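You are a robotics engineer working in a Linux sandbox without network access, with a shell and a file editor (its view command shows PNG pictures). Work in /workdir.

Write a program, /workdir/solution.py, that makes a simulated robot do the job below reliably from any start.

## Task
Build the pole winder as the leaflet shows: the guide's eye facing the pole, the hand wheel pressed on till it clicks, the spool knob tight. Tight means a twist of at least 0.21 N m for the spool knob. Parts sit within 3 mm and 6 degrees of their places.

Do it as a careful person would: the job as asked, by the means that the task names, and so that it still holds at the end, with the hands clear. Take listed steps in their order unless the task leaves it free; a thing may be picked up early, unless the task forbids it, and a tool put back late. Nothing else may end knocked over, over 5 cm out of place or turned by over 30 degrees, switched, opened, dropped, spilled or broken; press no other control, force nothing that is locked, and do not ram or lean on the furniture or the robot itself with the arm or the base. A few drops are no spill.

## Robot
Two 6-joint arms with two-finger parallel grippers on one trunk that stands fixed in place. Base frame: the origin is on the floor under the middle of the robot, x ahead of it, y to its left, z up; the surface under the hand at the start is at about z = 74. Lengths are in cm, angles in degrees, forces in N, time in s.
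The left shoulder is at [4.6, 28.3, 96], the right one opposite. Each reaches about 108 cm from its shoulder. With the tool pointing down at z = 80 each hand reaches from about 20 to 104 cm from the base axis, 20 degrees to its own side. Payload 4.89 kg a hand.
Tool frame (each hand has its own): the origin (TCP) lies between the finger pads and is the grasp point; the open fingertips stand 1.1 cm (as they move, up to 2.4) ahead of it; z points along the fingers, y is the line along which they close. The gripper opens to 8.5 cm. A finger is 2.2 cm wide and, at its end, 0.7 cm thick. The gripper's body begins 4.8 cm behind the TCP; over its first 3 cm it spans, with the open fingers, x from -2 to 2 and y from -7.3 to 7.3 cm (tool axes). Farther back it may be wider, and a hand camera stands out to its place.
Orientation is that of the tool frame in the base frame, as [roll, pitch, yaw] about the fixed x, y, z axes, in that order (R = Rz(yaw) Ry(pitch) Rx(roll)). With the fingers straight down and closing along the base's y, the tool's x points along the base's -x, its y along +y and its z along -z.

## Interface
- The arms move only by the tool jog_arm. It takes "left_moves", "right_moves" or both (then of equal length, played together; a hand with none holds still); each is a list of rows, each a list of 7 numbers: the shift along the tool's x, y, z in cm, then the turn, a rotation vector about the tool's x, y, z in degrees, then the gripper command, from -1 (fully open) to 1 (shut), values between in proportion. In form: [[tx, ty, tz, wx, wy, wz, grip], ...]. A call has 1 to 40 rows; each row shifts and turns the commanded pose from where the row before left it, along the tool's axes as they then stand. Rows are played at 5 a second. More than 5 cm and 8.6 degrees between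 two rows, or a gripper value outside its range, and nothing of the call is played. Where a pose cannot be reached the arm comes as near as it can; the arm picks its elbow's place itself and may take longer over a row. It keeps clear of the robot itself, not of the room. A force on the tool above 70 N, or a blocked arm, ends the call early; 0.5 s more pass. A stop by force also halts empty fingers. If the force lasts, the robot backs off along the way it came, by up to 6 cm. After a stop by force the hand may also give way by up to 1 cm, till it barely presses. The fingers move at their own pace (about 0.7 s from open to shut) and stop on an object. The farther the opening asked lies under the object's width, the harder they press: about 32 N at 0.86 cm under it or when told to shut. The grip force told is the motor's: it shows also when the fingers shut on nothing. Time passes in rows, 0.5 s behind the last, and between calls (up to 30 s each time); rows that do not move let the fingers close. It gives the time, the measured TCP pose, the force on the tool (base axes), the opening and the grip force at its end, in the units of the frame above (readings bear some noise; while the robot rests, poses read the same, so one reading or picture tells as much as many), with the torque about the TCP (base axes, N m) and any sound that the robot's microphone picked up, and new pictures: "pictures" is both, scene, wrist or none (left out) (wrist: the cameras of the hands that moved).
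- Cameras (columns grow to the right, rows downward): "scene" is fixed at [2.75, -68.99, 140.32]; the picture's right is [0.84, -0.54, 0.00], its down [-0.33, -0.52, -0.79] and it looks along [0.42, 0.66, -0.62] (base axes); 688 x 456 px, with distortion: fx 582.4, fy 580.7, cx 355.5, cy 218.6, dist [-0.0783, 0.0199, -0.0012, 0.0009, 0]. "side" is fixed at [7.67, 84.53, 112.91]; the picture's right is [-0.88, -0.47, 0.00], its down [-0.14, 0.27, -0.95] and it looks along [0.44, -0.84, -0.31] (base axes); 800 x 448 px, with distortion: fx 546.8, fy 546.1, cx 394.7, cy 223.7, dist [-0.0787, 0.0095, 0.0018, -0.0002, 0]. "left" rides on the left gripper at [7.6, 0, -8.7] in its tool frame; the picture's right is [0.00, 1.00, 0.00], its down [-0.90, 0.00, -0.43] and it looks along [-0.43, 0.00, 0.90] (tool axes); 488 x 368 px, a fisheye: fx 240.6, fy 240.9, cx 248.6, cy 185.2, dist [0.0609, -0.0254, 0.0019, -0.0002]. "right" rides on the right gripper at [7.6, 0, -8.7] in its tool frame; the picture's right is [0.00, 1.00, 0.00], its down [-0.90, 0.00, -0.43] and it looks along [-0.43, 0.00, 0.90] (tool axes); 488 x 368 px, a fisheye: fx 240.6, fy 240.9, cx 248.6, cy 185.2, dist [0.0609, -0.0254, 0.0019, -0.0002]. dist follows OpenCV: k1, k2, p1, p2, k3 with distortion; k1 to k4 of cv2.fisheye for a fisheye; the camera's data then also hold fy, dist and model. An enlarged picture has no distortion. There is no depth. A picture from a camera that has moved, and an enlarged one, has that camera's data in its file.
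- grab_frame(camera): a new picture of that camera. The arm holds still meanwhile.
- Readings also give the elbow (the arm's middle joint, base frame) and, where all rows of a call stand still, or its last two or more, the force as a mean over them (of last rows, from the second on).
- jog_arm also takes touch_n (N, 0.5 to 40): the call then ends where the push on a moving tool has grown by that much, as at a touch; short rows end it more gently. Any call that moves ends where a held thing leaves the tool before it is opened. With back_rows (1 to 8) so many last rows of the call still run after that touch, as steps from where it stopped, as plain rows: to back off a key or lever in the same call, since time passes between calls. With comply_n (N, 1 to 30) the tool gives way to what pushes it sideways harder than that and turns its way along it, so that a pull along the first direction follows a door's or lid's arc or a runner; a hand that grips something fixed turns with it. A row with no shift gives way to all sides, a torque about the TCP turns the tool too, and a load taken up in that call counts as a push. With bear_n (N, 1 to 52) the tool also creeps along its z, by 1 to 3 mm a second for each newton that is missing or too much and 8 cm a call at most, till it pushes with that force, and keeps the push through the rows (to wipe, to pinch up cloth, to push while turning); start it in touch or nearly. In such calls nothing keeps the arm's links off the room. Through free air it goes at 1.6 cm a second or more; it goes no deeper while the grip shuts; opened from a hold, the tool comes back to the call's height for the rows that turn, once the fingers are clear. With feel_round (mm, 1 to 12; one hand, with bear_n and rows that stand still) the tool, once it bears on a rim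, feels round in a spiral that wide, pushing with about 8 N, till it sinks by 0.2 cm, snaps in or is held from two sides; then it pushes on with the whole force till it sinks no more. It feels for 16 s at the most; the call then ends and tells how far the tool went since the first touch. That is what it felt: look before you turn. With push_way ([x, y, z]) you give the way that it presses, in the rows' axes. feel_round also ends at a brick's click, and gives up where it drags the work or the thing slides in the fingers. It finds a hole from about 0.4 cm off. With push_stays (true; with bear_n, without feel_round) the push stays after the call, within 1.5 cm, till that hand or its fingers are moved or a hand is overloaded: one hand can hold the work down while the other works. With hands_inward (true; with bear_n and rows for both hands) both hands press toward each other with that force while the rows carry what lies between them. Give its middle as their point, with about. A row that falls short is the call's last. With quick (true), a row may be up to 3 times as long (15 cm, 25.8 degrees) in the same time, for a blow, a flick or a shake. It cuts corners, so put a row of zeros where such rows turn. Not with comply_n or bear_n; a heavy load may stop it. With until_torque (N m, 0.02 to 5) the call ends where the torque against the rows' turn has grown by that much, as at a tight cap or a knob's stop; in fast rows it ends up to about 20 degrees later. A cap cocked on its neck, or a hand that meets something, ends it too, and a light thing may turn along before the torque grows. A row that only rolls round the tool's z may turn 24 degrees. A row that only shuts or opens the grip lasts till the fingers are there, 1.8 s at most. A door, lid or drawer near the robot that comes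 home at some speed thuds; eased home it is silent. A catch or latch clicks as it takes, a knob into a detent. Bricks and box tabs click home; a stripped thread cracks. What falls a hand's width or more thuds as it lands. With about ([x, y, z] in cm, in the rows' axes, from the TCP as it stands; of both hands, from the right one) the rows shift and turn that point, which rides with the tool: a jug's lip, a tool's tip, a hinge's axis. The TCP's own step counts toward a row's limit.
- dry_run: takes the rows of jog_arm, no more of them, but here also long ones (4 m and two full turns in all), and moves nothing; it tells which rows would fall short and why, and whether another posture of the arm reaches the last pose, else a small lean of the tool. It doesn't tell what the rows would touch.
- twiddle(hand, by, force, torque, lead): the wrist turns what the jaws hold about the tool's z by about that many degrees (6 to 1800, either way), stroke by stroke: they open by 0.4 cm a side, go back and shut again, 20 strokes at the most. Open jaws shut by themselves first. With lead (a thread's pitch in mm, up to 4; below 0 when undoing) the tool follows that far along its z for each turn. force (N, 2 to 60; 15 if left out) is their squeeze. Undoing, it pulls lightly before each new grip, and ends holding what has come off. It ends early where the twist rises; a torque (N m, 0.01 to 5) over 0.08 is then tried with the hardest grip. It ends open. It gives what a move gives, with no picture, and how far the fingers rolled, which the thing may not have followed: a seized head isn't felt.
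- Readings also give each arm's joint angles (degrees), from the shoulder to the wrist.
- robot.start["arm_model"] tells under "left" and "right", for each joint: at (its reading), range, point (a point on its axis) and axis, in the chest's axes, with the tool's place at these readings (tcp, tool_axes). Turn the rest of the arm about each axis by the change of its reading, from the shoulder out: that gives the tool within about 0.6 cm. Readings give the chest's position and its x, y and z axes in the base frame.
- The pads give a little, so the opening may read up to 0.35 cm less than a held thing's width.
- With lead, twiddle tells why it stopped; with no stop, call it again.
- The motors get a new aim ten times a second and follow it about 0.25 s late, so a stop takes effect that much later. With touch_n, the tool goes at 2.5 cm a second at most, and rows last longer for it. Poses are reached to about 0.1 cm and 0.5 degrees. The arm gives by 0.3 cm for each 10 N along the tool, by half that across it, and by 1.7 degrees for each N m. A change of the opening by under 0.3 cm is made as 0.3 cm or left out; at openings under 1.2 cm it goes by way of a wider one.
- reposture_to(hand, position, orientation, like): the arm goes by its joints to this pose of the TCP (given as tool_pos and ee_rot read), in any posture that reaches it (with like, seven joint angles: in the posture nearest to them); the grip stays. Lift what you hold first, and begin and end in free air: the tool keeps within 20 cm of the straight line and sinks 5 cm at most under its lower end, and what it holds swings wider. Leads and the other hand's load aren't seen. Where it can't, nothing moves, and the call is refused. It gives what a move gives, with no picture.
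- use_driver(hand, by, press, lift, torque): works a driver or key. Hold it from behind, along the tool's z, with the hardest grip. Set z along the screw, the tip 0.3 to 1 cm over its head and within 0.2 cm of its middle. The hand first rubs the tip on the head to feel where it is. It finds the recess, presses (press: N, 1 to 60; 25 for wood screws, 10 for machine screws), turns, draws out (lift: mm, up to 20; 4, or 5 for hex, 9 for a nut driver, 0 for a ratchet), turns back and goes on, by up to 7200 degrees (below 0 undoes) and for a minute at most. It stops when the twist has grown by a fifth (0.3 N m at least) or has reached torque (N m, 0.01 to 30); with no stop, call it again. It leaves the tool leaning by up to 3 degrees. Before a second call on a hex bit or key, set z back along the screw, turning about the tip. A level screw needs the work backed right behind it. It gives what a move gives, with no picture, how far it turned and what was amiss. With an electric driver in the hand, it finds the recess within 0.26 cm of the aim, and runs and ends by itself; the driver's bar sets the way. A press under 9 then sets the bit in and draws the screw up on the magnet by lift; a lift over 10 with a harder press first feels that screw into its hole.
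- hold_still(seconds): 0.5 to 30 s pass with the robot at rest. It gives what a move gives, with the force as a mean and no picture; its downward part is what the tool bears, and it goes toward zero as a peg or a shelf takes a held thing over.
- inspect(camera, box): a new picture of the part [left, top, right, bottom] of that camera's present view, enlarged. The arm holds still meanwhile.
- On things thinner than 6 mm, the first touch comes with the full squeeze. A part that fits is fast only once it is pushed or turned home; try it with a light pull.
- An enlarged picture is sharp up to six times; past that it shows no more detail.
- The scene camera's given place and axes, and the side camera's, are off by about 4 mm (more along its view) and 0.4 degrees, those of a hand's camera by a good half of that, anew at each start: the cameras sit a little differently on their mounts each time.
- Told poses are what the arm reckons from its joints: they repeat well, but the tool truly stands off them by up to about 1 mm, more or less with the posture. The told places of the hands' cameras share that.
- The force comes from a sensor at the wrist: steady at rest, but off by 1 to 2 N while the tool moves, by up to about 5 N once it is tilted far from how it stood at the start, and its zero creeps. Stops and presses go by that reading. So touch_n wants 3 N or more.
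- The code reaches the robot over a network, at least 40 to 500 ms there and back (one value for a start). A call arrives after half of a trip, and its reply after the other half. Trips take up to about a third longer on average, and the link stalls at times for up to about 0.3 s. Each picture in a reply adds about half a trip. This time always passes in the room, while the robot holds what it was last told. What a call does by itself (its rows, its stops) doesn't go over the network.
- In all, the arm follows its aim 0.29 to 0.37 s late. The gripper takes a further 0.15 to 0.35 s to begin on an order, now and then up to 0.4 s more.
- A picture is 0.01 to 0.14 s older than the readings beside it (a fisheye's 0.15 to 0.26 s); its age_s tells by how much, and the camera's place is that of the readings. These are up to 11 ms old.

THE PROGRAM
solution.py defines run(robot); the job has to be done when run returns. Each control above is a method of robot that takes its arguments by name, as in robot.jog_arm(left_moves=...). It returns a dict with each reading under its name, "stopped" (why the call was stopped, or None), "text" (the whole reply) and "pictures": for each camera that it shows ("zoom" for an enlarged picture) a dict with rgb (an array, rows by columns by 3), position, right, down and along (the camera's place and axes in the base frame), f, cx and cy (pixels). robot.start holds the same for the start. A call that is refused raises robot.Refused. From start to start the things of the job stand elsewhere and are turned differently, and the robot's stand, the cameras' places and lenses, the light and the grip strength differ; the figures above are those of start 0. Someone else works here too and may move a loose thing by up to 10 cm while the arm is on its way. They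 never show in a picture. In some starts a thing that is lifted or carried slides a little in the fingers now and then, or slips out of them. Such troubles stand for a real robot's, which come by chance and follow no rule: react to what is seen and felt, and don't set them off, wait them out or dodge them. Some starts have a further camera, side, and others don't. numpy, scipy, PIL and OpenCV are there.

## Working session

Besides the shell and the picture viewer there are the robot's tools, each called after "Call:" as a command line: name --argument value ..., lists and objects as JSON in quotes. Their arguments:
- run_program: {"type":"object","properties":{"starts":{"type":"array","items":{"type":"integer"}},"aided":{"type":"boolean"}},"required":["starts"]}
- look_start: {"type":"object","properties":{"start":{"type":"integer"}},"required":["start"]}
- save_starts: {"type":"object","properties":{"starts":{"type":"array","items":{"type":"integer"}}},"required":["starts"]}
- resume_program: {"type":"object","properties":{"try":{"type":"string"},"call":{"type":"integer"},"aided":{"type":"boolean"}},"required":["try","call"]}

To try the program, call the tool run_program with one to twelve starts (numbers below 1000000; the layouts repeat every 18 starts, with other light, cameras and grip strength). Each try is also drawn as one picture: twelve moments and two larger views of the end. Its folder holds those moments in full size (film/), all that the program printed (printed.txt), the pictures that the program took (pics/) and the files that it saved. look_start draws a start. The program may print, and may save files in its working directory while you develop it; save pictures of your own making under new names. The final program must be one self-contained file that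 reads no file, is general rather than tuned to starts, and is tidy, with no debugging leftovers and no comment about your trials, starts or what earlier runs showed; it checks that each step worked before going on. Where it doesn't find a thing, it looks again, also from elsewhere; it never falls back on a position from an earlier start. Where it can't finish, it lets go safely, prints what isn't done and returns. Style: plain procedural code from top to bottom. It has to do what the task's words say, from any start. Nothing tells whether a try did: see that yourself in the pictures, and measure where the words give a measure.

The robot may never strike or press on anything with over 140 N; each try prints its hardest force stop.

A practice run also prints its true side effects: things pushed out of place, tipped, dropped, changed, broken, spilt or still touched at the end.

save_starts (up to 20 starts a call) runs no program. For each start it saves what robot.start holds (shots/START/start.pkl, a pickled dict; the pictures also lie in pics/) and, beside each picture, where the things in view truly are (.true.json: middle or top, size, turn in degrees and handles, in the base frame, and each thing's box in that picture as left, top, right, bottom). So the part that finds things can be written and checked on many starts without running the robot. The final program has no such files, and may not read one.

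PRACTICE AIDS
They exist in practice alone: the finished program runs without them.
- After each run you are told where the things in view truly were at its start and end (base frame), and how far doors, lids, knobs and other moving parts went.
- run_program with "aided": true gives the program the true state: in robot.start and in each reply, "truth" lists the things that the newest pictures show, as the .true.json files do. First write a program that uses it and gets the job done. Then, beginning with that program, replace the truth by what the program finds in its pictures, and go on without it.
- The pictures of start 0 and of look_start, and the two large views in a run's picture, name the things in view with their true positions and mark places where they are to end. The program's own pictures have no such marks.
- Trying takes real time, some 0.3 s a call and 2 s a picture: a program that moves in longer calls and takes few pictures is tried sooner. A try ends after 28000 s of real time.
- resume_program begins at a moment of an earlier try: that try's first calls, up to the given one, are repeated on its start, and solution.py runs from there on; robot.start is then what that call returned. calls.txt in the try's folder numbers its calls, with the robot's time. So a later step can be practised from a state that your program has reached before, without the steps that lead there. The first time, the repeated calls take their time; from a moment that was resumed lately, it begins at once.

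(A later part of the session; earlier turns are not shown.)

```bash
cd /workdir && cat src/g_plan.py src/h_look.py
```

```text
# ---------------------------------------------------------------- keeping clear of things

TOUCHING = 100.0


def other_hand(hand):
    return HANDS[1 - HANDS.index(hand)]


def balls_at(hand, joints, carried):
    """For a stack of joint angles: balls that cover the arm and these balls that ride with the tool."""
    tools, arm = arm_at(hand, joints)
    riding = np.tile(carried, (len(tools), 1, 1))
    riding[..., :3] = carried[:, :3] @ tools[:, :3, :3].transpose(0, 2, 1) + tools[:, None, :3, 3]
    return np.concatenate([arm, riding], axis=1)


def carried_by(hand):
    """Balls in the tool frame that cover the gripper as it is now and what it holds."""
    balls = hand_balls(opening(hand))
    if hand in held:
        shape = shape_named(held[hand]["name"])
        points = apply(held[hand]["seat"], np.vstack([shape["skin"][::2, :3], shape["edges"][::4, :3]]))
        balls = np.vstack([balls, np.column_stack([points, np.zeros(len(points))])])
    return balls


def arm_solids(hand):
    balls = balls_at(hand, joints_for(hand, tool(hand)[None]), hand_balls(opening(hand)))[0]
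    return np.array([rod(BLACK, r, (z - r, z + r), x, y) for x, y, z, r in balls if r > 1.2])


def elbow_room(hand):
    """How far out to its side an arm may go: a little past the board's end, for furniture may stand beyond."""
    ends = apply(things["board"], [(-43, 0, 0), (43, 0, 0)])[:, 1] if "board" in things else np.zeros(1)
    return max(58, (side_of(hand) * ends).max() + 19)


def obstacles(hand, *skipped):
    """What this arm must not touch, as (solids, pose). The leaflet leans somewhere behind the board."""
    table, side = level["board"] - BOARD_THICK, side_of(hand)
    room = [box(SLATE, 300, 300, (0, table)), box(BLACK, (-20, 19), 62, (0, 82)),
            box(SLATE, 300, (side * elbow_room(hand), side * 300), (0, 300))]
    fixed = [(np.array([solid]), np.eye(4)) for solid in room] + [(arm_solids(other_hand(hand)), np.eye(4))]
    if "board" not in things:
        return fixed + [(np.array([box(SLATE, (35, 300), 300, (0, table + 27))]), np.eye(4))]
    board = things["board"]
    leaflet = np.array([box(WHITE, 38, (0, 30), (-12, 0))]), board @ pose((0, 16, -BOARD_THICK), 62 * X)
    wall = np.array([box(WHITE, 300, (40, 300), (0, 300))]), board
    return fixed + [leaflet, wall, (SHAPES["board"]["solids"], board), *others_than(*skipped)]


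def crowding(balls, about, berth=0.3):
    """For a stack of sets of balls: a cost that grows as they come near the obstacles about them."""
    flat = balls.reshape(-1, 4)
    wanted = berth + 0.5 * flat[:, 3]
    cost = np.zeros(len(balls))
    for solids, T in about:
        local = apply(inverse(T), flat[:, :3])
        low, high = (solids[:, :3] - solids[:, 3:6]).min(0), (solids[:, :3] + solids[:, 3:6]).max(0)
        near = np.maximum(low - local, local - high).max(1) < flat[:, 3] + wanted
        room, each = distance(local[near], solids) - flat[near, 3], np.zeros(len(flat))
        each[near] = np.maximum(1 - room / wanted[near], 0) ** 2 + TOUCHING * (room < 0.05 + 0.12 * flat[near, 3])
        cost += each.reshape(balls.shape[:2]).max(1)
    return cost


def pose_costs(hand, tools, carried, about, berth=0.3):
    """For a stack of tool poses: how awkward each is for the arm; infinite if out of reach or touching something."""
    joints = joints_for(hand, tools)
    room = joint_room(joints)
    cost = np.where(room > 0, np.maximum(1 - room / 20, 0) ** 2, np.inf)
    if (room > 0).any():
        cost[room > 0] += crowding(balls_at(hand, joints[room > 0], carried), about, berth)
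    return np.where(cost < TOUCHING, cost, np.inf)


def route(hand, goal):
    """Tool poses that lead to the goal, by even turns of the joints and as high as need be; None if none do."""
    tools = np.array([tool(hand), goal])
    ends = joints_for(hand, tools)
    if np.isnan(ends).any() or joint_room(ends)[1] < 0:
        return None
    about = obstacles(hand)
    out = np.linalg.norm(tools[:, :2, 3] - SHOULDER[:2] * [1, side_of(hand)], axis=1)
    routes = []
    for height in level["board"] + np.array([0, 16, 21, 27, 34, 42]):
        raised = ends - np.degrees(np.maximum(height - tools[:, 2, 3], 0) / out)[:, None] * [0, 1, 0, 1, 0, 0]
        stops = [ends[0], *raised, ends[1]]
        joints = np.vstack([np.linspace(a, b, int(np.abs((b - a) / [1, 1, 1, 2, 2, 4]).max() / 1.2) + 2)[1:]
                            for a, b in zip(stops, stops[1:])])
        cost = crowding(balls_at(hand, joints, carried_by(hand)), about, 2.5)
        if np.all(cost[np.argmax(cost < TOUCHING):] < TOUCHING):
            routes.append((cost.sum() + 0.06 * len(joints), len(routes), joints))
    return arm_at(hand, min(routes)[2])[0] if routes else None


# ---------------------------------------------------------------- choosing how to take and bring a part

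# The lines along which the fingers may close on a part, the best first: a point, a direction and the width there.
GRIP_LINES = {
    "upright": [((0, 0, 8.0), Y, 5.6), ((0, 0, 6.8), X, 2.2)],
    "pan": [((x, 0, 1.5), Y, 5.6) for x in (0, 4, -4)],
    "bearing": [((0, 0, 1.0), X, 2.94)],
    "pole": [((0, 0, z), Y, 5.0) for z in (0.2, -3)],
    "keeper": [((0, 0, 0.8), Y, 5.6), ((0, 0, 0.8), X, 2.2)],
    "wheel": [((0, 0, 2.25), Y, 5.56)],
    "pad": [((0, 0, 0.75), Y, 4.0)],
    "spool": [((0, 0, 4.4), Y, 4.4)],
    "knob": [((0, 0, 1.15), Y, 3.14)],
    "guide": [((0, 0, 6.2), Y, 1.6)],
}
SLACK = 1.2         # how much wider than a part the fingers open
HOVER = 9.0         # from how far back the hand looks at a part that it is about to take
STAND_OFF = 1.5     # how far a held part waits before its seat while it is looked at
RETREAT = 5.0       # how far the hand draws back from a part that it has let go


def grips_of(kind):
    """The ways to hold a part: tool poses in its own frame, with the width and a cost for each."""
    shape = SHAPES[kind]
    if "grips" not in shape:
        grips = []
        for rank, (point, across, width) in enumerate(GRIP_LINES[kind]):
            for y, swing, depth in product((across, -across), range(0, 360, 15), (0.25, 0.55, 1.0, 1.6)):
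                z = apply(pose(turn=swing * across), -Z if across @ Z == 0 else X)
                T = pose(point + (depth - fingertip(width)) * z)
                T[:3, :3] = np.column_stack([np.cross(y, z), y, z])
                if crowding(hand_balls(width + 0.4)[None], [(shape["solids"], inverse(T))])[0] < TOUCHING:
                    grips.append((T, width, 0.7 * rank + 0.5 / depth))
        shape["grips"] = [np.array(column) for column in zip(*grips)]
    return shape["grips"]


def likenesses(kind):
    """The turns that leave a part as it was."""
    shape = SHAPES[kind]
    turns = [pose(turn=yaw * Z) for yaw in range(0, 360, shape["spin"] or 15)]
    if kind in ("keeper", "pad", "spool"):
        turns += [T @ pose(2 * shape["middle"], OVER) for T in turns]
    return np.array(turns)


def access(hand, name, T, way=Z, lift=6.0, retreat=HOVER):
    """For each grip on a part at T: the least cost, and the likeness that gives it.

    The open hand must be free to come and go by retreat along its fingers, the shut one by lift along way.
    """
    about = obstacles(hand, name)
    grips, widths, _ = grips_of(kind_of(name))
    turns = likenesses(kind_of(name))
    tools = (T @ turns)[:, None] @ grips
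    tilt = np.degrees(np.arccos(np.clip(-tools[..., 2, 2], -1, 1)))
    across = np.maximum(-side_of(hand) * (tools[..., 1, 3] - 20 * tools[..., 1, 2]), 0)
    cost = np.where(tilt < 66, (tilt / 35) ** 2 + (across / 40) ** 2, np.inf)
    for width in set(widths):
        for back, out in ((0, 0), (2, 0), (4, 0), (retreat, 0), (0, 0.01), (0, lift / 2), (0, lift)):
            able = np.isfinite(cost) & (widths == width)
            fingers = hand_balls(width + (0.1 if out else SLACK))
            cost[able] += pose_costs(hand, shifted(tools[able] @ pose(-back * Z), out * way), fingers, about) / 2
    able = np.isfinite(cost)
    if able.any():
        sight = np.linspace((7.6, 0, -8.7, 0), (0, 0, 5, 0), 12)
        joints = joints_for(hand, shifted(tools[able], lift * way))
        cost[able] += crowding(balls_at(hand, joints, sight)[:, -12:], about).clip(max=1)
    return cost.min(0), turns[cost.argmin(0)]


def best_carry(kind, takes, puts, straight=False):
    """The best hand and grip that suit both ends of a carry, given each hand's access there; None if none do."""
    grips, widths, costs = grips_of(kind)
    costs = np.where(straight & (grips[:, 2, 2] > -0.99), np.inf, costs)
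    totals = {hand: costs + takes[hand][0] + puts[hand][0] for hand in puts}
    hand = min(totals, key=lambda hand: totals[hand].min())
    k = totals[hand].argmin()
    if np.isinf(totals[hand][k]):
        return None
    return dict(hand=hand, width=widths[k], cost=totals[hand][k], grip=grips[k], take=takes[hand][1][k],
                put=puts[hand][1][k])


def spare_places(name, near):
    """Poses in which a part could stand on a free spot of the board, the likeliest to serve first."""
    shape = shape_named(name)
    spots = apply(things["board"], [(x, y, 1) for x in range(-38, 39, 2) for y in range(-11, 12, 2)])
    room = np.min([distance(apply(inverse(T), spots), solids) for solids, T in others_than(name)], axis=0)
    merit = np.minimum(room - shape["size"][:2].min() / 2, 5) - 0.08 * np.linalg.norm(spots - near, axis=1)
    for _ in range(6):
        spot = spots[merit.argmax()]
        merit[np.linalg.norm(spots - spot, axis=1) < 7] = -np.inf
        for turn in shape["usual"][:1] + shape["fallen"]:
            for yaw in (0, 90, 45, 135)[:1 if shape["spin"] == 0 and turn in (FLAT, OVER) else 4]:
                T = pose((*spot[:2], 0), yaw * Z) @ resting(shape, turn, level["board"])
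                skin_balls = np.column_stack([apply(T, shape["skin"][:, :3]), np.full(len(shape["skin"]), 0.6)])
                if crowding(skin_balls[None], others_than(name))[0] < TOUCHING:
                    yield T


def plan_carry(name, goal, way, depth, hands):
    """How to bring a part to its goal or, where no grip suits both ends, to a "spare" place from which one does."""
    kind, straight = kind_of(name), name == "knob"
    takes = {hand: access(hand, name, things[name]) for hand in HANDS}
    puts = {hand: access(hand, name, goal, way, depth + STAND_OFF, RETREAT) for hand in hands}
    direct = best_carry(kind, takes, puts, straight)
    if direct or not all(any(np.isfinite(cost).any() for cost, _ in ends.values()) for ends in (takes, puts)):
        return direct
    plans = []
    for spare in islice(spare_places(name, (goal[:3, 3] + middle_of(name)) / 2), 40):
        there = {hand: access(hand, name, spare) for hand in HANDS}
        first, second = best_carry(kind, takes, there), best_carry(kind, there, puts, straight)
        if first and second:
            plans.append(dict(first, spare=spare, cost=first["cost"] + second["cost"]))
        if len(plans) == 4:
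            break
    return min(plans, key=lambda plan: plan["cost"], default=None)


# ---------------------------------------------------------------- moving about and looking

def travel(hand, goal):
    """Brings the tool to the goal round everything known; False if it didn't get there."""
    poses = route(hand, goal)
    return poses is not None and move(hand, list(poses), 4.5)


def park(hand):
    goal = pose((36, side_of(hand) * min(elbow_room(hand) - 17, 50), 112), 180 * Y)
    if gap(tool(hand), goal)[0] > 2 and not travel(hand, goal):
        move(hand, [shifted(tool(hand), 8 * Z)], touch_n=15)
        travel(hand, goal)


def camera_pose(pic):
    u, _, v = np.linalg.svd(np.column_stack([pic["right"], pic["down"], pic["along"]]))
    T = pose(pic["position"])
    T[:3, :3] = u @ v
    return T


def picture(hand, points):
    """An enlarged picture, from where the hand's camera is, that takes in these points."""
    lens = link["robot"].start["pictures"][hand]
    v = apply(inverse(tool(hand) @ CAMERA), points)
    aside = np.linalg.norm(v[:, :2], axis=1, keepdims=True) + 1e-9
    off = np.arctan2(aside, v[:, 2:])
    pixels = [lens["cx"], lens["cy"]] + lens["f"] * off * (1 + lens["dist"][0] * off ** 2) * v[:, :2] / aside
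    size = np.array(lens["rgb"].shape[1::-1]) - 1
    low, high = np.clip([pixels.min(0), pixels.max(0)], 0, size)
    half = np.clip((high - low).max() / 2 + 5, 42, 140)
    middle = np.clip((low + high) / 2, half, size - half)
    pic = call("inspect", camera=hand, box=[int(p) for p in (*(middle - half), *(middle + half))])["pictures"]["zoom"]
    pic.update(hand=hand, told=camera_pose(pic), fingers=[(finger_solids(opening(h)), tool(h)) for h in HANDS])
    pic["T"] = pic["told"] @ mount[hand]
    return pic


def around(point, radius):
    """Points of a level ring about the point."""
    return point + radius * ring(0.2, 0)[:, :3] / 0.2


def points_of(name, T, margin=0.0):
    """Points that span a thing at this pose, with a margin."""
    shape = shape_named(name)
    points = apply(T, shape["skin"][::1 + len(shape["skin"]) // 40, :3])
    corners = apply(T, shape["middle"] + (shape["size"] / 2 + margin) * list(product(SIDES, repeat=3)))
    return np.vstack([points, corners]) if margin else points


def look(hand, points, far, earlier=(), subject=(), skipped=()):
    """Pictures (one or none) of the points from far off, from a side that shows the subject and is new."""
    middle = (points.min(0) + points.max(0)) / 2
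    screens = [(finger_solids(opening(other_hand(hand))), tool(other_hand(hand))), *others_than(*skipped)]
    tools, costs = [], []
    for tilt, azimuth in [(0, 0), *product((18, 36, 52), range(0, 360, 30))]:
        view = pose(middle, azimuth * Z) @ pose(turn=(180 - tilt) * Y) @ pose(-far * Z)
        unseen = np.any([hidden(apply(inverse(T), subject), apply(inverse(T), view[:3, 3]), solids)
                         for solids, T in screens], axis=0).mean() if len(subject) else 0
        alike = [np.exp(-(angle(pic["T"][:3, 3] - middle, -view[:3, 2]) / 40) ** 2) for pic in earlier]
        for roll in range(0, 360, 45):
            tools.append(view @ pose(turn=roll * Z) @ pose(turn=8 * Y) @ pose(-CAMERA[:3, 3]))
            costs.append(4 * unseen + 3 * sum(alike) + (tilt / 60) ** 2 + gap(tool(hand), tools[-1])[1] / 300)
    costs = costs + pose_costs(hand, np.array(tools), carried_by(hand), obstacles(hand), 3.0)
    for k in np.argsort(costs)[:8]:
        if np.isfinite(costs[k]) and travel(hand, tools[k]):
            return [picture(hand, points)]
    return []


def look_over(spot, radius, far, earlier=()):
    """Pictures (one or none) of the table about a spot, by the nearer hand that is free."""
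    for hand in sorted(set(HANDS) - set(held), key=lambda hand: -side_of(hand) * spot[1]):
        if other_hand(hand) not in held:
            park(other_hand(hand))
        pics = look(hand, around(spot, radius), far, earlier)
        if pics:
            return pics
    return []


def board_spots():
    return apply(things["board"], [(x, 0, 2) for x in (-32, -11, 11, 32)])


def find_base_and_board():
    """Looks about for the base and the board, and calibrates both hand cameras on the base."""
    pics = []
    for spot in ((56, 14), (56, -14), (86, 14), (86, -14), (45, 42), (45, -42), (85, 45), (85, -45)):
        pics += look_over(np.array([*spot, level["board"]]), 23, 50)
        if detect("base", pics, (65, 0), np.array([50, 65])):
            break
    else:
        return None
    for x, y in ((28, 0), (-28, 0), (36, 12), (-36, 12), (36, -12), (-36, -12)):
        pics += look_over(apply(things["base"], (x, y, 0)), 23, 50)
        if x < 0 and detect("board", pics, middle_of("base"), 30):
            break
    else:
        return None
    if things["board"][:2, 1] @ things["board"][:2, 3] < 0:
        things["board"] = things["board"] @ pose(turn=180 * Z)
    close = []
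    for hand in HANDS:
        park(other_hand(hand))
        own = []
        for _ in range(4):
            own += look(hand, around(apply(things["base"], BASE_TOP * Z), 14.5), 36, own)
        close += own
    calibrate(close)
    for pic in pics:
        pic["T"] = pic["told"] @ mount[pic["hand"]]
    things["board"][2, 3] = level["board"]
    things["board"] = fit(SHAPES["board"], things["board"], pics, STANDING, COARSE)
    return pics + close


def survey():
    """Finds the base, the board and the loose parts; False without base and board."""
    pics = find_base_and_board()
    if pics is None:
        return False
    wanted = ("pole", "upright 1", "upright 2", "spool", "wheel", "keeper 1", "keeper 2", "pan", "bearing 1",
              "bearing 2", "pad", "knob", "guide")
    views = [[] for _ in board_spots()]
    for again in range(3):
        for spot, earlier in zip(board_spots(), views):
            earlier += look_over(spot, 19, 40, earlier)
        for name in wanted:
            if name not in things:
                detect(name, pics + sum(views, []), middle_of("board"), 52, fallen=again == 2)
            if name == "pole" and name in things and "rest" not in things:
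                x, y, _ = things["pole"][:3, 2]
                things["rest"] = pose((*things["pole"][:2, 3], level["board"]), np.degrees(np.arctan2(y, x)) * Z)
        if all(name in things for name in wanted):
            break
    return True


def tell_pole_ends():
    """Looks closely at both ends of the pole, and notes it with its collar at the end that shows one."""
    both, collar = [things["pole"], things["pole"] @ pose(turn=OVER)], SHAPES["collar"]
    pics = [pic for T in both for pic in look_over(apply(T, COLLAR * Z), 7, 28)]
    fits = [fit(SHAPES["pole"], T, pics, ROLLING, COARSE, others_than("pole")) for T in both]
    things["pole"] = max(fits, key=lambda T: quality(collar, T, pics, others_than()))


def search(name, near):
    """Looks for a thing that is not where it was: near that place, then all over the board."""
    if name != "base":
        things.pop(name, None)
    pics = []
    for _ in range(2):
        pics += look_over(near, 16, 36, pics)
    if detect(name, pics, near, 20) or detect(name, pics, near, 20, fallen=True):
        return True
    for y in (0, 9, -9):
        for spot in sorted(board_spots() + y * things["board"][:3, 1], key=lambda spot: np.linalg.norm(spot - near)):
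            pics += look_over(spot, 21, 44, pics[-1:] if y else ())
        if detect(name, pics, middle_of("board"), 58) or detect(name, pics, middle_of("board"), 58, fallen=True):
            return True
    return False
```

```bash
cd /workdir && cat src/i_hands.py src/j_job.py; cat dev/hook.py dev/build.py dev/off.py dev/ed.py
```

```text
# ---------------------------------------------------------------- taking and placing parts

IN_FINGERS = (0.5, 0.1, 0.5, 0.07, 8, 0.07)


def nearest_likeness(name, T, to):
    return min(T @ likenesses(kind_of(name)), key=lambda like: gap(like, to)[1])


def refit(name, pics, spread, screens=()):
    """Brings a thing's pose up to date; False if the pictures don't show it near where it was."""
    shape, others = shape_named(name), others_than(name) + list(screens)
    T = fit(shape, things[name], pics, spread, COARSE + FINE, others)
    if quality(shape, T, pics, others) < CONVINCING:
        return False
    note(name, T)
    return True


def register(pics, name, screens):
    """Shifts each picture's camera so that it sees this thing just where it is noted."""
    for pic in pics:
        seen = fit(shape_named(name), things[name], [pic], (0.1,) * 3 + (0.01,) * 3, FINE, others_than(name) + screens)
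        pic["T"] = things[name] @ inverse(seen) @ pic["T"]


def last_look(hand, name):
    """Checks from where the hand is that a part lies where it is noted, and notes it more exactly."""
    was = things[name]
    pics = [picture(hand, points_of(name, was, 1.0))]
    lies_level = np.abs(was[2, :3]).max() > 0.998
    spread = ROLLING if name == "pole" else STANDING if lies_level else (0.3, 0.3, 0.1, 4, 4, 10)
    shape, others = shape_named(name), others_than(name)
    lying = shifted(was, middle_of(name) * [-1, -1, 0])
    starts = [was] + scan(shape, lying, pics, middle_of(name), 1.5, 2)
    fits = [fit(shape, T, pics, spread, COARSE + FINE, others) for T in starts]
    merits = [quality(shape, T, pics, others) for T in fits]
    things[name] = nearest_likeness(name, fits[np.argmax(merits + 0.03 * np.eye(len(fits))[0])], was)
    return max(merits) > CONVINCING


def holds(hand, width):
    return -0.6 < opening(hand) - width < 0.35 and reading[hand + "_gripper_force"] > 5


def let_go(hand, width):
    """Opens the fingers a little and draws the hand back along them."""
    held.pop(hand, None)
    set_opening(hand, width + SLACK)
    move(hand, [tool(hand) @ pose(-RETREAT * Z)], 1.5)


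def close_on(hand, grasp, width):
    """Leads the open hand in along its fingers and shuts it; False, and back out, if it doesn't hold that width."""
    if move(hand, [grasp @ pose(-4 * Z)], 2.0, touch_n=10) and move(hand, [grasp], 0.4, touch_n=7):
        set_opening(hand, 0)
        if holds(hand, width):
            return True
    let_go(hand, width)
    return False


def take(name, plan):
    """Picks a part up as planned; False if it isn't where it was noted or doesn't stay in the fingers."""
    hand, width, grip = plan["hand"], plan["width"], plan["take"] @ plan["grip"]
    was = things[name]
    order_opening(hand, width + SLACK)
    if not travel(hand, was @ grip @ pose(-HOVER * Z)):
        return False
    if not last_look(hand, name):
        search(name, apply(was, shape_named(name)["middle"]))
        return False
    grasp = things[name] @ grip
    if np.isinf(pose_costs(hand, grasp[None], hand_balls(width + SLACK), obstacles(hand, name))[0]):
        return False
    if not close_on(hand, grasp, width):
        return False
    held[hand] = dict(name=name, width=width, seat=inverse(plan["grip"]))
    del things[name]
    move(hand, [shifted(grasp, 1.0 * Z), shifted(grasp, 6.0 * Z)], 1.5)
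    return True


def in_hand(hand):
    return tool(hand) @ held[hand]["seat"]


def has_lost(hand):
    """Whether the held part has left the fingers; if so, looks where it went."""
    if holds(hand, held[hand]["width"]):
        return False
    name, below = held[hand]["name"], np.array([*tool(hand)[:2, 3], level["board"]])
    del held[hand]
    set_opening(hand, WIDE_OPEN)
    search(name, below)
    return True


def sight(hand, support, pics):
    """Brings the support's pose and the held part's seat in the fingers up to date; False if the base has gone."""
    shape = shape_named(held[hand]["name"])
    screens = [(shape["solids"], in_hand(hand))]
    if support != "board":
        if not refit("base", pics, STANDING, screens):
            return False
        if support != "base":
            refit(support, pics, (0.15, 0.15, 0.01, 0.05, 0.05, 0.5), screens)
        register(pics, support, screens)
    seen = fit(shape, in_hand(hand), pics, IN_FINGERS, COARSE + FINE, others_than(), tool(hand))
    held[hand]["seat"] = inverse(tool(hand)) @ seen
    return True


def slide_in(hand, goal, way, depth):
    """Leads the held part in along way, feeling for the fit where it bears on a rim; False if it won't go home."""
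    def at(out):
        return shifted(goal, out * way) @ inverse(held[hand]["seat"])

    def left_to_go():
        return (in_hand(hand) - goal)[:3, 3] @ way

    move(hand, [at(depth + STAND_OFF / 2), at(depth + 0.35)], 0.6, touch_n=10)
    for _ in range(3):
        out = left_to_go()
        stops = [tool(hand), at(max(out - 0.8, 0.3)), at(0.3), at(-0.3)] if out > 0.3 else [tool(hand), at(-0.3)]
        rows = [row for a, b, step in zip(stops, stops[1:], (0.12, 0.4, 0.12)) for row in rows_through(hand, [a, b], step)]
        play(hand, rows + still(hand, 2), touch_n=8)
        if left_to_go() < 0.2 or not holds(hand, held[hand]["width"]):
            break
        out = left_to_go()
        play(hand, still(hand, 5), bear_n=12, feel_round=3, push_way=[float(v) for v in -way @ tool(hand)[:3, :3]])
        if left_to_go() > out - 0.15:
            break
        goal = shifted(in_hand(hand), -left_to_go() * way)
    return left_to_go() < 0.2


def steady(hand, name):
    """Holds a fitted part fast with this hand."""
    cost, turns = access(hand, name, things[name], lift=0, retreat=RETREAT)
    grips, widths, costs = grips_of(kind_of(name))
    k = np.argmin(cost + costs)
    grasp = things[name] @ turns[k] @ grips[k]
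    order_opening(hand, widths[k] + SLACK)
    return np.isfinite(cost[k]) and travel(hand, grasp @ pose(-RETREAT * Z)) and close_on(hand, grasp, widths[k])


def press_on(hand, goal, way, depth):
    def at(out):
        return shifted(goal, out * way) @ inverse(held[hand]["seat"])
    move(hand, [at(depth + STAND_OFF / 2), at(depth + 0.35)], 0.6, touch_n=10)
    for k in range(14):
        ok = play(hand, rows_through(hand, [at(0), at(-0.4)], 0.1) + still(hand, 2), touch_n=40)
        log('press', (in_hand(hand) - goal)[:3, 3], reading[hand + '_wrist_force'], reading[other_hand(hand) + '_wrist_force'], reading[hand + '_moment'])
        if not ok or np.linalg.norm(reading[hand + '_wrist_force']) > 38:
            break
    unload(hand, way)
    let_go(other_hand(hand), 5.0)
    return True


def screw_on(hand, goal, depth):
    def at(out):
        return shifted(goal, out * Z) @ inverse(held[hand]["seat"])
    move(hand, [at(depth + STAND_OFF / 2), at(depth + 0.35)], 0.6, touch_n=10)
    move(hand, [at(-0.2)], 0.08, touch_n=5)
    log('knob at', (in_hand(hand) - goal)[:3, 3])
    for k in range(3):
        r = call("twiddle", hand=hand, by=1080, force=15, torque=0.3, lead=1.25)
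        log('knob at', (in_hand(hand) - goal)[:3, 3], [t for t in r.get('truth', []) if 'knob' in t['name']])
        if r["stopped"]:
            break
    return True


def unload(hand, way):
    """Draws back along way until the tool hardly presses."""
    for _ in range(3):
        push = np.array(reading[hand + "_wrist_force"]) @ way
        if push > 5:
            move(hand, [shifted(tool(hand), 0.025 * (push - 2) * way)], 0.15)


def put(hand, support, seat, depth):
    """Puts the held part at this pose in the support's frame, lets go and looks whether it is there."""
    name, width, helper = held[hand]["name"], held[hand]["width"], other_hand(hand)

    def goal():
        return things[support] @ seat

    def way():
        return things[support][:3, 2]

    def site():
        return np.vstack([points_of(name, goal(), 1.5), points_of(name, shifted(goal(), (depth + STAND_OFF) * way()), 1)])

    def waiting():
        return shifted(goal(), (depth + STAND_OFF) * way())

    arrived = travel(hand, waiting() @ inverse(held[hand]["seat"]))
    if has_lost(hand) or not arrived:
        return False
    pics = [picture(hand, site())]
    pics += look(helper, site(), 30, pics, points_of(name, in_hand(hand)))
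    for attempt in range(3):
        if attempt:
            move(hand, [waiting() @ inverse(held[hand]["seat"])], 0.8)
            pics = [picture(pic["hand"], site()) for pic in pics]
        if has_lost(hand):
            return False
        if not sight(hand, support, pics):
            return False
        if name == "wheel":
            if steady(helper, "pole") and press_on(hand, goal(), way(), depth):
                break
        elif name == "knob" and support == "base":
            if screw_on(hand, goal(), depth):
                break
        elif slide_in(hand, goal(), way(), depth):
            break
    else:
        return False
    unload(hand, way())
    let_go(hand, width)
    things[name] = goal()
    pics = [picture(pic["hand"], points_of(name, goal(), 2.0)) for pic in pics]
    if support != "board":
        register(pics, support, [])
    if not refit(name, pics, (0.3, 0.3, 0.3, 3, 3, 3)):
        return False
    off, turn = gap(things[name], goal())
    return off < 0.3 and turn < 5


# ---------------------------------------------------------------- the job

STEPS = ("upright 1", "upright 2", "pan", "bearing 1", "bearing 2", "pole", "keeper 1", "keeper 2",
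         "wheel", "pad", "spool", "knob", "guide")


def seat_of(name):
    """The thing that takes a part, the part's pose when it is home, and how far it slides in to get there."""
    kind, number = kind_of(name), name[-1]
    if kind == "pole":
        first, second = (apply(things[f"bearing {k}"], SHAFT_SEAT * Z) for k in (1, 2))
        return "base", pose((first + second) / 2, 90 * np.cross(Z, unit(second - first))), 3.0
    support, at, depth = {
        "upright": ("base", (UPRIGHT_AT if number == "2" else -UPRIGHT_AT, POLE_LINE, SOCKET_FLOOR), BASE_TOP - SOCKET_FLOOR),
        "pan": ("base", (0, POLE_LINE, BASE_TOP), 0.7),
        "bearing": (f"upright {number}", NOTCH * Z, PRONG_TOP - NOTCH),
        "keeper": (f"upright {number}", PRONG_TOP * Z, 0.95),
        "wheel": ("pole", COLLAR * Z, SHAFT_END - COLLAR),
        "pad": ("base", (*POST_AT, BASE_TOP + 0.5), POST_TOP - BASE_TOP - 0.5),
        "spool": ("base", (*POST_AT, 3.47), POST_TOP - 3.47),
        "knob": ("base", (*POST_AT, 8.94), POST_TOP - 8.94),
        "guide": ("base", (*GUIDE_AT, SOCKET_FLOOR), BASE_TOP - SOCKET_FLOOR)}[kind]
    return support, things[support] @ pose(at), depth


def fit_part(name):
    """Brings one part to its place in the winder; False if it can't."""
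    for _ in range(6):
        if name not in things and not search(name, middle_of("base")):
            return False
        if name == "pole":
            tell_pole_ends()
        for hand in HANDS:
            park(hand)
        support, goal, depth = seat_of(name)
        way = things[support][:3, 2]
        hands = HANDS if name != "wheel" else ["left" if np.cross(goal[:3, 3], way)[2] > 0 else "right"]
        plan = plan_carry(name, goal, way, depth, hands)
        if plan is None:
            return False
        if not take(name, plan):
            continue
        if "spare" in plan:
            put(plan["hand"], "board", inverse(things["board"]) @ plan["spare"] @ plan["put"], 1.0)
        elif put(plan["hand"], support, inverse(things[support]) @ goal @ plan["put"], depth):
            things[name] = things[name] @ inverse(plan["put"])
            fitted.append(name)
            return True
        if held:
            return False
    return False


def build():
    for name in STEPS:
        if not fit_part(name):
            break
    for hand in HANDS:
        park(hand)


def run(robot):
    link["robot"] = robot
    reading.update(robot.start)
    for hand in HANDS:
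        order[hand], mount[hand] = -1.0, np.eye(4)
        move(hand, [shifted(tool(hand), max(110 - tool(hand)[2, 3], 0) * Z)], 4.0)
    if survey():
        build()
    missing = [name for name in STEPS if name not in fitted]
    print("Not done: " + ", ".join(missing) if missing else "The pole winder is built.")


# ================= dev hook
import pickle as _pk, time as _time, os as _os, traceback as _tb
np.set_printoptions(precision=2,suppress=True,linewidth=200)
_D=dict(n=0,truth={},depth=0,img=0)
_LOG=open('log.txt','w')
def log(*a):
    print('%3d %5.0f'%(_D['n'],reading.get('time',0)),*a,file=_LOG,flush=True)
_call=call
def call(control,**k):
    r=_call(control,**k);_D['n']+=1
    for t in r.get('truth',[]):_D['truth'][(t['name'],tuple(t['centre']))]=t
    if control!='inspect':
        h='left' if 'left_moves' in k or k.get('hand')=='left' else 'right'
        opt={a:b for a,b in k.items() if not a.endswith('_moves') and a!='push_way'}
        F=np.array(r[h+'_wrist_force'])
        extra=[x for x in r if not x.startswith(('left_','right_','chest','hardest press','stops so')) and 'joints allow' not in x and x not in('time','stopped','text','pictures','truth')]
        st=(r['stopped'] or '').split('; the commanded')[0].replace('the force on the tool changed by as much as was asked','touch').replace('stopped in row ','')
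        if st or extra or np.linalg.norm(F)>9 or 'bear_n' in k or control!='jog_arm':
            log('   .',h[0],control if control!='jog_arm' else '',*opt.values(),'F',F.round(0),'w',r[h+'_width'],st,{x:r[x] for x in extra} or '')
        if control!='jog_arm' or 'bear_n' in k:print(_D['n'],r['text'],file=open('texts.txt','a'))
    return r
def draw(tag,pics,items):
    for j,p in enumerate(pics):
        im=np.ascontiguousarray(p['rgb'][...,::-1]).copy()
        for (sh,T,oth),col in zip(items,[(0,255,0),(255,0,255),(0,255,255)]):
            pts,_=seen_edges(sh,T,p,oth)
            if len(pts):
                for u in project(p,apply(T,pts)):cv2.circle(im,(int(u[0]*8),int(u[1]*8)),7,col,-1,cv2.LINE_AA,3)
        _os.makedirs('dbg',exist_ok=True);cv2.imwrite('dbg/%03d_%s_%d.jpg'%(_D['n'],tag.replace(' ',''),j),im,[1,92])
def d6(A,B):
    D=inverse(A)@B;return np.r_[D[:3,3],turn_of(D)]
def lean(pics):return [{k:v for k,v in p.items() if k not in('slopes','soft','edges')} for p in pics]
def keep(tag,*x):
    _os.makedirs('dbg',exist_ok=True);_pk.dump((dict(things=dict(things),fitted=list(fitted),held={h:dict(v) for h,v in held.items()},mount=dict(mount),level=dict(level),order=dict(order),reading={k:v for k,v in reading.items() if k not in('pictures','truth')}),*x),open('dbg/%03d_%s.pkl'%(_D['n'],tag.replace(' ','')),'wb'))
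_picture=picture
def picture(hand,points):
    p=_picture(hand,points);_D['last']=p;return p
_detect=detect
def detect(name,pics,middle,radius,fallen=False):
    t=_time.process_time();c=candidates(name,pics,middle,radius,fallen) if pics else []
    ok=bool(c) and c[0][0]>=CONVINCING
    if c:
        m=apply(c[0][1],shape_named(name)['middle']);rival=[q for q,T in c if np.linalg.norm(apply(T,shape_named(name)['middle'])-m)>2]
        log('detect',name,'q %.2f/%.2f'%(c[0][0],rival[0] if rival else 0),m.round(1),'tilt %.0f'%angle(c[0][1][:3,2],Z),'fallen' if fallen else '','%.0fs'%(_time.process_time()-t))
    else:log('detect',name,'nothing')
    if name=='guide' or (not ok and name not in('base','board')):keep('detect'+name,lean(pics))
    if ok:note(name,c[0][1])
    return ok
_calibrate=calibrate
def calibrate(pics):
    q=_calibrate(pics);log('calibrate %.2f'%q,len(pics),level['board'].round(2),*[d6(np.eye(4),mount[h]) for h in HANDS]);return q
_last_look=last_look
def last_look(hand,name):
    was=things[name];ok=_last_look(hand,name);p=[_D['last']];sh=shape_named(name)
    log('  last_look',ok,'q %.2f'%quality(sh,things[name],p,others_than(name)),d6(was,things[name]));draw('look'+name,p,[(sh,things[name],others_than(name))]);return ok
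_refit=refit
def refit(name,pics,spread,screens=()):
    was=things[name];sh=shape_named(name);o=others_than(name)+list(screens)
    if not screens:keep('refit'+name,lean(pics))
    ok=_refit(name,pics,spread,screens)
    log('  refit',name,ok,'q %.2f'%quality(sh,things[name],pics,o),d6(was,things[name]))
    if not screens:draw('placed'+name,pics,[(sh,things[name],o)])
    return ok
_sight=sight
def sight(hand,support,pics,*a,**k):
    was=held[hand]['seat'];name=held[hand]['name'];sh=shape_named(name);keep('sight'+name,hand,support,lean(pics));c=[p['T'] for p in pics]
    ok=_sight(hand,support,pics,*a,**k);D=held[hand]['seat']@inverse(was)
    log('  sight',ok,'q %.2f'%quality(sh,in_hand(hand),pics,others_than()),'slip',np.r_[D[:3,3],turn_of(D)],'reg',*[p['T'][:3,3]-x[:3,3] for p,x in zip(pics,c)],'w',opening(hand))
    draw('sight'+name,pics,[(sh,in_hand(hand),others_than()),(shape_named(support),things[support],others_than(support)+[(sh['solids'],in_hand(hand))])]);return ok
_slide_in=slide_in
def slide_in(hand,goal,way,*a,**k):
    ok=_slide_in(hand,goal,way,*a,**k);log('  slide_in',ok,d6(goal,in_hand(hand)) if hand in held else '');return ok
_plan_carry=plan_carry
def plan_carry(name,*a):
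    t=_time.process_time();p=_plan_carry(name,*a)
    log('PLAN',name,p and (p['hand'],'w',float(p['width']),'cost %.1f'%p['cost'],'tilt %.0f'%angle((things[name]@p['take']@p['grip'])[:3,2],-Z),'SPARE' if 'spare' in p else ''),'%.0fs'%(_time.process_time()-t));return p
_travel=travel
def travel(hand,goal):
    ok=_travel(hand,goal)
    if not ok:log('  travel failed',hand,goal[:3,3].round(0))
    return ok
_close_on=close_on
def close_on(hand,grasp,width,*a):
    ok=_close_on(hand,grasp,width,*a);log('  close_on',ok,'w',opening(hand),reading[hand+'_gripper_force'],d6(grasp,tool(hand)));return ok
_tpe=tell_pole_ends
def tell_pole_ends():
    was=things['pole'];global quality;_q=quality;qs=[]
    def quality(*a,**k):qs.append(_q(*a,**k));return qs[-1]
    _tpe();quality=_q;log('  pole ends',np.array(qs),'FLIPPED' if was[:3,2]@things['pole'][:3,2]<0 else '')
_search=search
def search(name,near):
    log('SEARCH',name,near);return _search(name,near)
_fit_part=fit_part
def fit_part(name):
    if name in fitted:return True
    keep('step'+name)
    if name==STOP_AT:return False
    ok=_fit_part(name);log('DONE' if ok else 'FAILED',name);return ok
_survey=survey
def survey():
    if not RESUME:return _survey()
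    return True
_run=run
def run(robot):
    try:
        if RESUME:
            st=_pk.loads(__import__('base64').b64decode(RESUME));_D['n']=st['n']
            things.update(st['things']);fitted.extend(st['fitted']);held.update(st['held']);mount.update(st['mount']);level.update(st['level']);order.update(st['order'])
            link['robot']=robot;reading.update(st['reading']);call('hold_still',seconds=.5)
            robot.start.setdefault('pictures',{}).update(st['lens'])
            build()
        else:_run(robot)
    except Exception:
        log(_tb.format_exc());print(_tb.format_exc()[-600:])
import sys,glob,pickle,base64,re
# usage: build.py final | dev [stop_at] [state.pkl]
src=''.join(open(f).read() for f in sorted(glob.glob('src/*.py')))
if sys.argv[1]=='final':open('solution.py','w').write(src);sys.exit()
stop=sys.argv[2] if len(sys.argv)>2 else '';res=''
if len(sys.argv)>3:
    st=pickle.load(open(sys.argv[3],'rb'))[0];st['n']=int(sys.argv[3].split('/')[-1][:3])
    st['lens']={h:dict(p,rgb=p['rgb']*0) for h,p in pickle.load(open('shots/0/start.pkl','rb'))['pictures'].items() if h in('left','right')}
    import numpy as np
    for p in st['lens'].values():p['rgb']=np.zeros((368,488,0),np.uint8)
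    res=base64.b64encode(pickle.dumps(st)).decode();print('resume at call',st['n'])
open('solution.py','w').write(src+f'\nSTOP_AT={stop!r}\nRESUME={res!r}\n'+open('dev/hook.py').read())
import glob,pickle,time,sys
exec(''.join(open(f).read() for f in sorted(glob.glob('/workdir/src/*.py'))))
np.set_printoptions(precision=2,suppress=True,linewidth=200)
def restore(f):
    st,*x=pickle.load(open(f,'rb'))
    things.clear();things.update(st['things']);fitted[:]=st['fitted'];held.clear();held.update(st['held']);mount.update(st['mount']);level.update(st['level']);order.update(st['order']);reading.update(st['reading']);return x
def d6(A,B):
    D=inverse(A)@B;return np.r_[D[:3,3],turn_of(D)]
def overlay(p,items):
    im=np.ascontiguousarray(p['rgb'][...,::-1]).copy()
    for (sh,T,oth),col in zip(items,[(0,255,0),(255,0,255),(0,255,255)]*9):
        pts,_=seen_edges(sh,T,p,oth)
        if len(pts):
            for u in project(p,apply(T,pts)):cv2.circle(im,(int(u[0]*8),int(u[1]*8)),7,col,-1,cv2.LINE_AA,3)
    return im
def show(ims,cols=4,size=380):
    ims=[cv2.resize(i,(size,size),interpolation=cv2.INTER_AREA) for i in ims];ims+=[ims[0]*0]*(-len(ims)%cols)
    cv2.imwrite('/tmp/m.png',np.vstack([np.hstack(ims[k:k+cols]) for k in range(0,len(ims),cols)]))
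def sub(f,*pairs):
    p='/workdir/'+(f if '/' in f else __import__('glob').glob(f'/workdir/src/{f}_*.py')[0][9:]);s=open(p).read()
    for a,b in zip(pairs[::2],pairs[1::2]):
        assert s.count(a)==1,(f,s.count(a),a[:60]);s=s.replace(a,b)
    open(p,'w').write(s)
def fn(f,name,new):
    """replace top-level function name by text new"""
    import re
    p='/workdir/'+(f if '/' in f else __import__('glob').glob(f'/workdir/src/{f}_*.py')[0][9:]);s=open(p).read()
    m=re.search(r'^def %s\(.*?(?=^\S|\Z)'%name,s,re.S|re.M);assert m,name
    s=s[:m.start()]+(new.strip('\n')+'\n\n\n' if new.strip() else '')+s[m.end():];open(p,'w').write(s)
```

```bash
cd /workdir && ls runs/012_start0 runs/012_start0/dbg | grep -v jpg | tail -22; grep -n -A32 "PLAN wheel" runs/012_start0/log.txt | cut -c1-170 | head -50
```

```text
088_sightpan.pkl
094_refitpan.pkl
094_stepbearing1.pkl
106_sightbearing1.pkl
114_refitbearing1.pkl
114_stepbearing2.pkl
126_sightbearing2.pkl
132_refitbearing2.pkl
132_steppole.pkl
148_sightpole.pkl
154_refitpole.pkl
154_stepkeeper1.pkl
166_sightkeeper1.pkl
174_refitkeeper1.pkl
174_stepkeeper2.pkl
186_sightkeeper2.pkl
193_refitkeeper2.pkl
193_stepwheel.pkl
205_sightwheel.pkl
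233_refitwheel.pkl
245_sightwheel.pkl
249_sightwheel.pkl
103:195   563 PLAN wheel ('right', 'w', 5.56, 'cost 3.6', 'tilt 45', '') 3s
104-197   570   last_look True q 0.83 [ 0.09  0.25 -0.01  0.01 -0.    0.17]
105-200   579   close_on True w 5.55 31.5 [ 0.02  0.01  0.01  0.01 -0.19  0.09]
106-205   592   refit base True q 0.76 [-0.02  0.02  0.01 -0.01 -0.02 -0.16]
107-205   592   refit pole True q 0.71 [ 0.    0.    0.09 -0.01  0.28  0.  ]
108-205   592   sight True q 0.72 slip [ 0.   -0.04  0.11  0.05 -1.61  0.05] reg [ 0. -0.  0.] [-0.    0.01 -0.05] w 5.55
109-209   605   close_on True w 4.96 31.4 [ 0.01 -0.01 -0.01  0.12 -0.26 -0.33]
110-211   608 press [ 0.07 -1.39  0.06] [-1.5, 0.3, -3.7] [0.2, 0.2, 0.5] [0.29, -0.19, -0.14]
111-212   611 press [ 0.07 -0.95  0.04] [-2.2, 0.0, -3.1] [0.6, 0.0, 0.3] [0.33, -0.17, -0.09]
112-213   613 press [ 0.01 -0.61  0.06] [-1.0, 0.2, -3.8] [0.3, -0.2, 0.6] [0.34, -0.15, -0.07]
113-214   615 press [ 0.01 -0.17  0.05] [-1.3, 0.1, -4.0] [0.3, 0.0, 0.6] [0.33, -0.19, -0.1]
114-215   617 press [0.05 0.05 0.12] [-1.9, -5.4, -5.3] [0.6, 5.2, 0.2] [0.42, -0.17, -0.05]
115-216   619    . r  40 F [ -2. -12.  -6.] w 5.55  
116-216   619 press [0.07 0.24 0.14] [-1.5, -12.3, -5.9] [0.5, 11.4, 2.1] [0.4, -0.15, -0.04]
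117-217   621    . r  40 F [ -2. -17.  -6.] w 5.55  {'heard': 'snap'}
118-217   621 press [0.02 0.46 0.15] [-2.0, -17.1, -6.2] [0.0, 15.5, 3.3] [0.4, -0.22, -0.05]
119-218   623    . r  40 F [ -2. -24.  -6.] w 5.55  
120-218   623 press [0.06 0.64 0.18] [-2.0, -23.8, -6.4] [-0.1, 21.4, 5.0] [0.3, -0.2, 0.03]
121-219   625    . r  40 F [ -1. -30.  -8.] w 5.55  
122-219   625 press [0.11 0.82 0.21] [-1.1, -30.1, -7.6] [-0.1, 25.2, 6.5] [0.21, -0.18, -0.05]
123-220   627    . r  40 F [ -2. -29.  -7.] w 5.55  
124-220   627 press [0.11 1.2  0.19] [-1.5, -28.9, -6.7] [0.3, 24.6, 6.1] [0.18, -0.27, -0.14]
125-221   629    . r  40 F [ -1. -30.  -7.] w 5.55  
126-221   629 press [0.07 1.63 0.25] [-0.6, -30.3, -7.2] [-0.3, 25.7, 6.5] [0.2, -0.2, -0.07]
127-222   632    . r  40 F [ -1. -26.  -7.] w 5.55  
128-222   632 press [0.07 2.12 0.29] [-1.0, -26.1, -6.6] [-0.3, 23.3, 5.3] [0.19, -0.21, -0.24]
129-223   634    . r  40 F [ -2. -30.  -7.] w 5.52  
130-223   634 press [0.09 2.38 0.31] [-1.6, -30.1, -6.6] [-0.4, 24.0, 5.4] [0.19, -0.24, -0.09]
131-224   636    . r  40 F [ -2. -32.  -6.] w 5.6  
132-224   636 press [0.04 2.74 0.34] [-2.2, -32.0, -5.7] [1.4, 25.8, 4.6] [0.11, -0.23, 0.33]
133-225   638    . r  F [ -1. -16.  -6.] w 5.6  
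134-226   640    . r  F [ -2. -10.  -5.] w 5.6  
135-233   650   refit wheel True q 0.80 [-0.04 -0.11 -0.42  0.16  1.28 -0.  ]
136:235   660 PLAN wheel ('right', 'w', 5.56, 'cost 0.3', 'tilt 1', '') 3s
137-237   667   last_look True q 0.64 [-0.    0.01  0.06  0.06 -0.07  0.  ]
138-240   676   close_on True w 5.55 31.9 [ 0.04 -0.05  0.   -0.17  0.25  0.04]
139-245   685   refit base True q 0.73 [-0.29  0.01 -0.    0.01  0.01  0.05]
140-245   685   refit pole False q 0.03 [0. 0. 0. 0. 0. 0.]
141-245   685   sight True q 0.40 slip [-0.1  -0.13 -0.13  0.   -5.15 -0.01] reg [-0.1  -0.01  0.03] [ 0.  0. -0.] w 5.52
142-246   692    . l  F [ 4.  7. 19.] w 6.52  
143-246   692   travel failed left [51.  1. 90.]
144-247   694    . r  F [ 9. -6. 22.] w 5.84  
145-249   694   refit base False q 0.31 [0. 0. 0. 0. 0. 0.]
146-249   694   sight False q 0.12 slip [ 0.  0. -0.  0.  0.  0.] reg [0. 0. 0.] [0. 0. 0.] w 5.84
147-249   694 FAILED wheel
148-250   700   travel failed left [ 36.  46. 112.]
```

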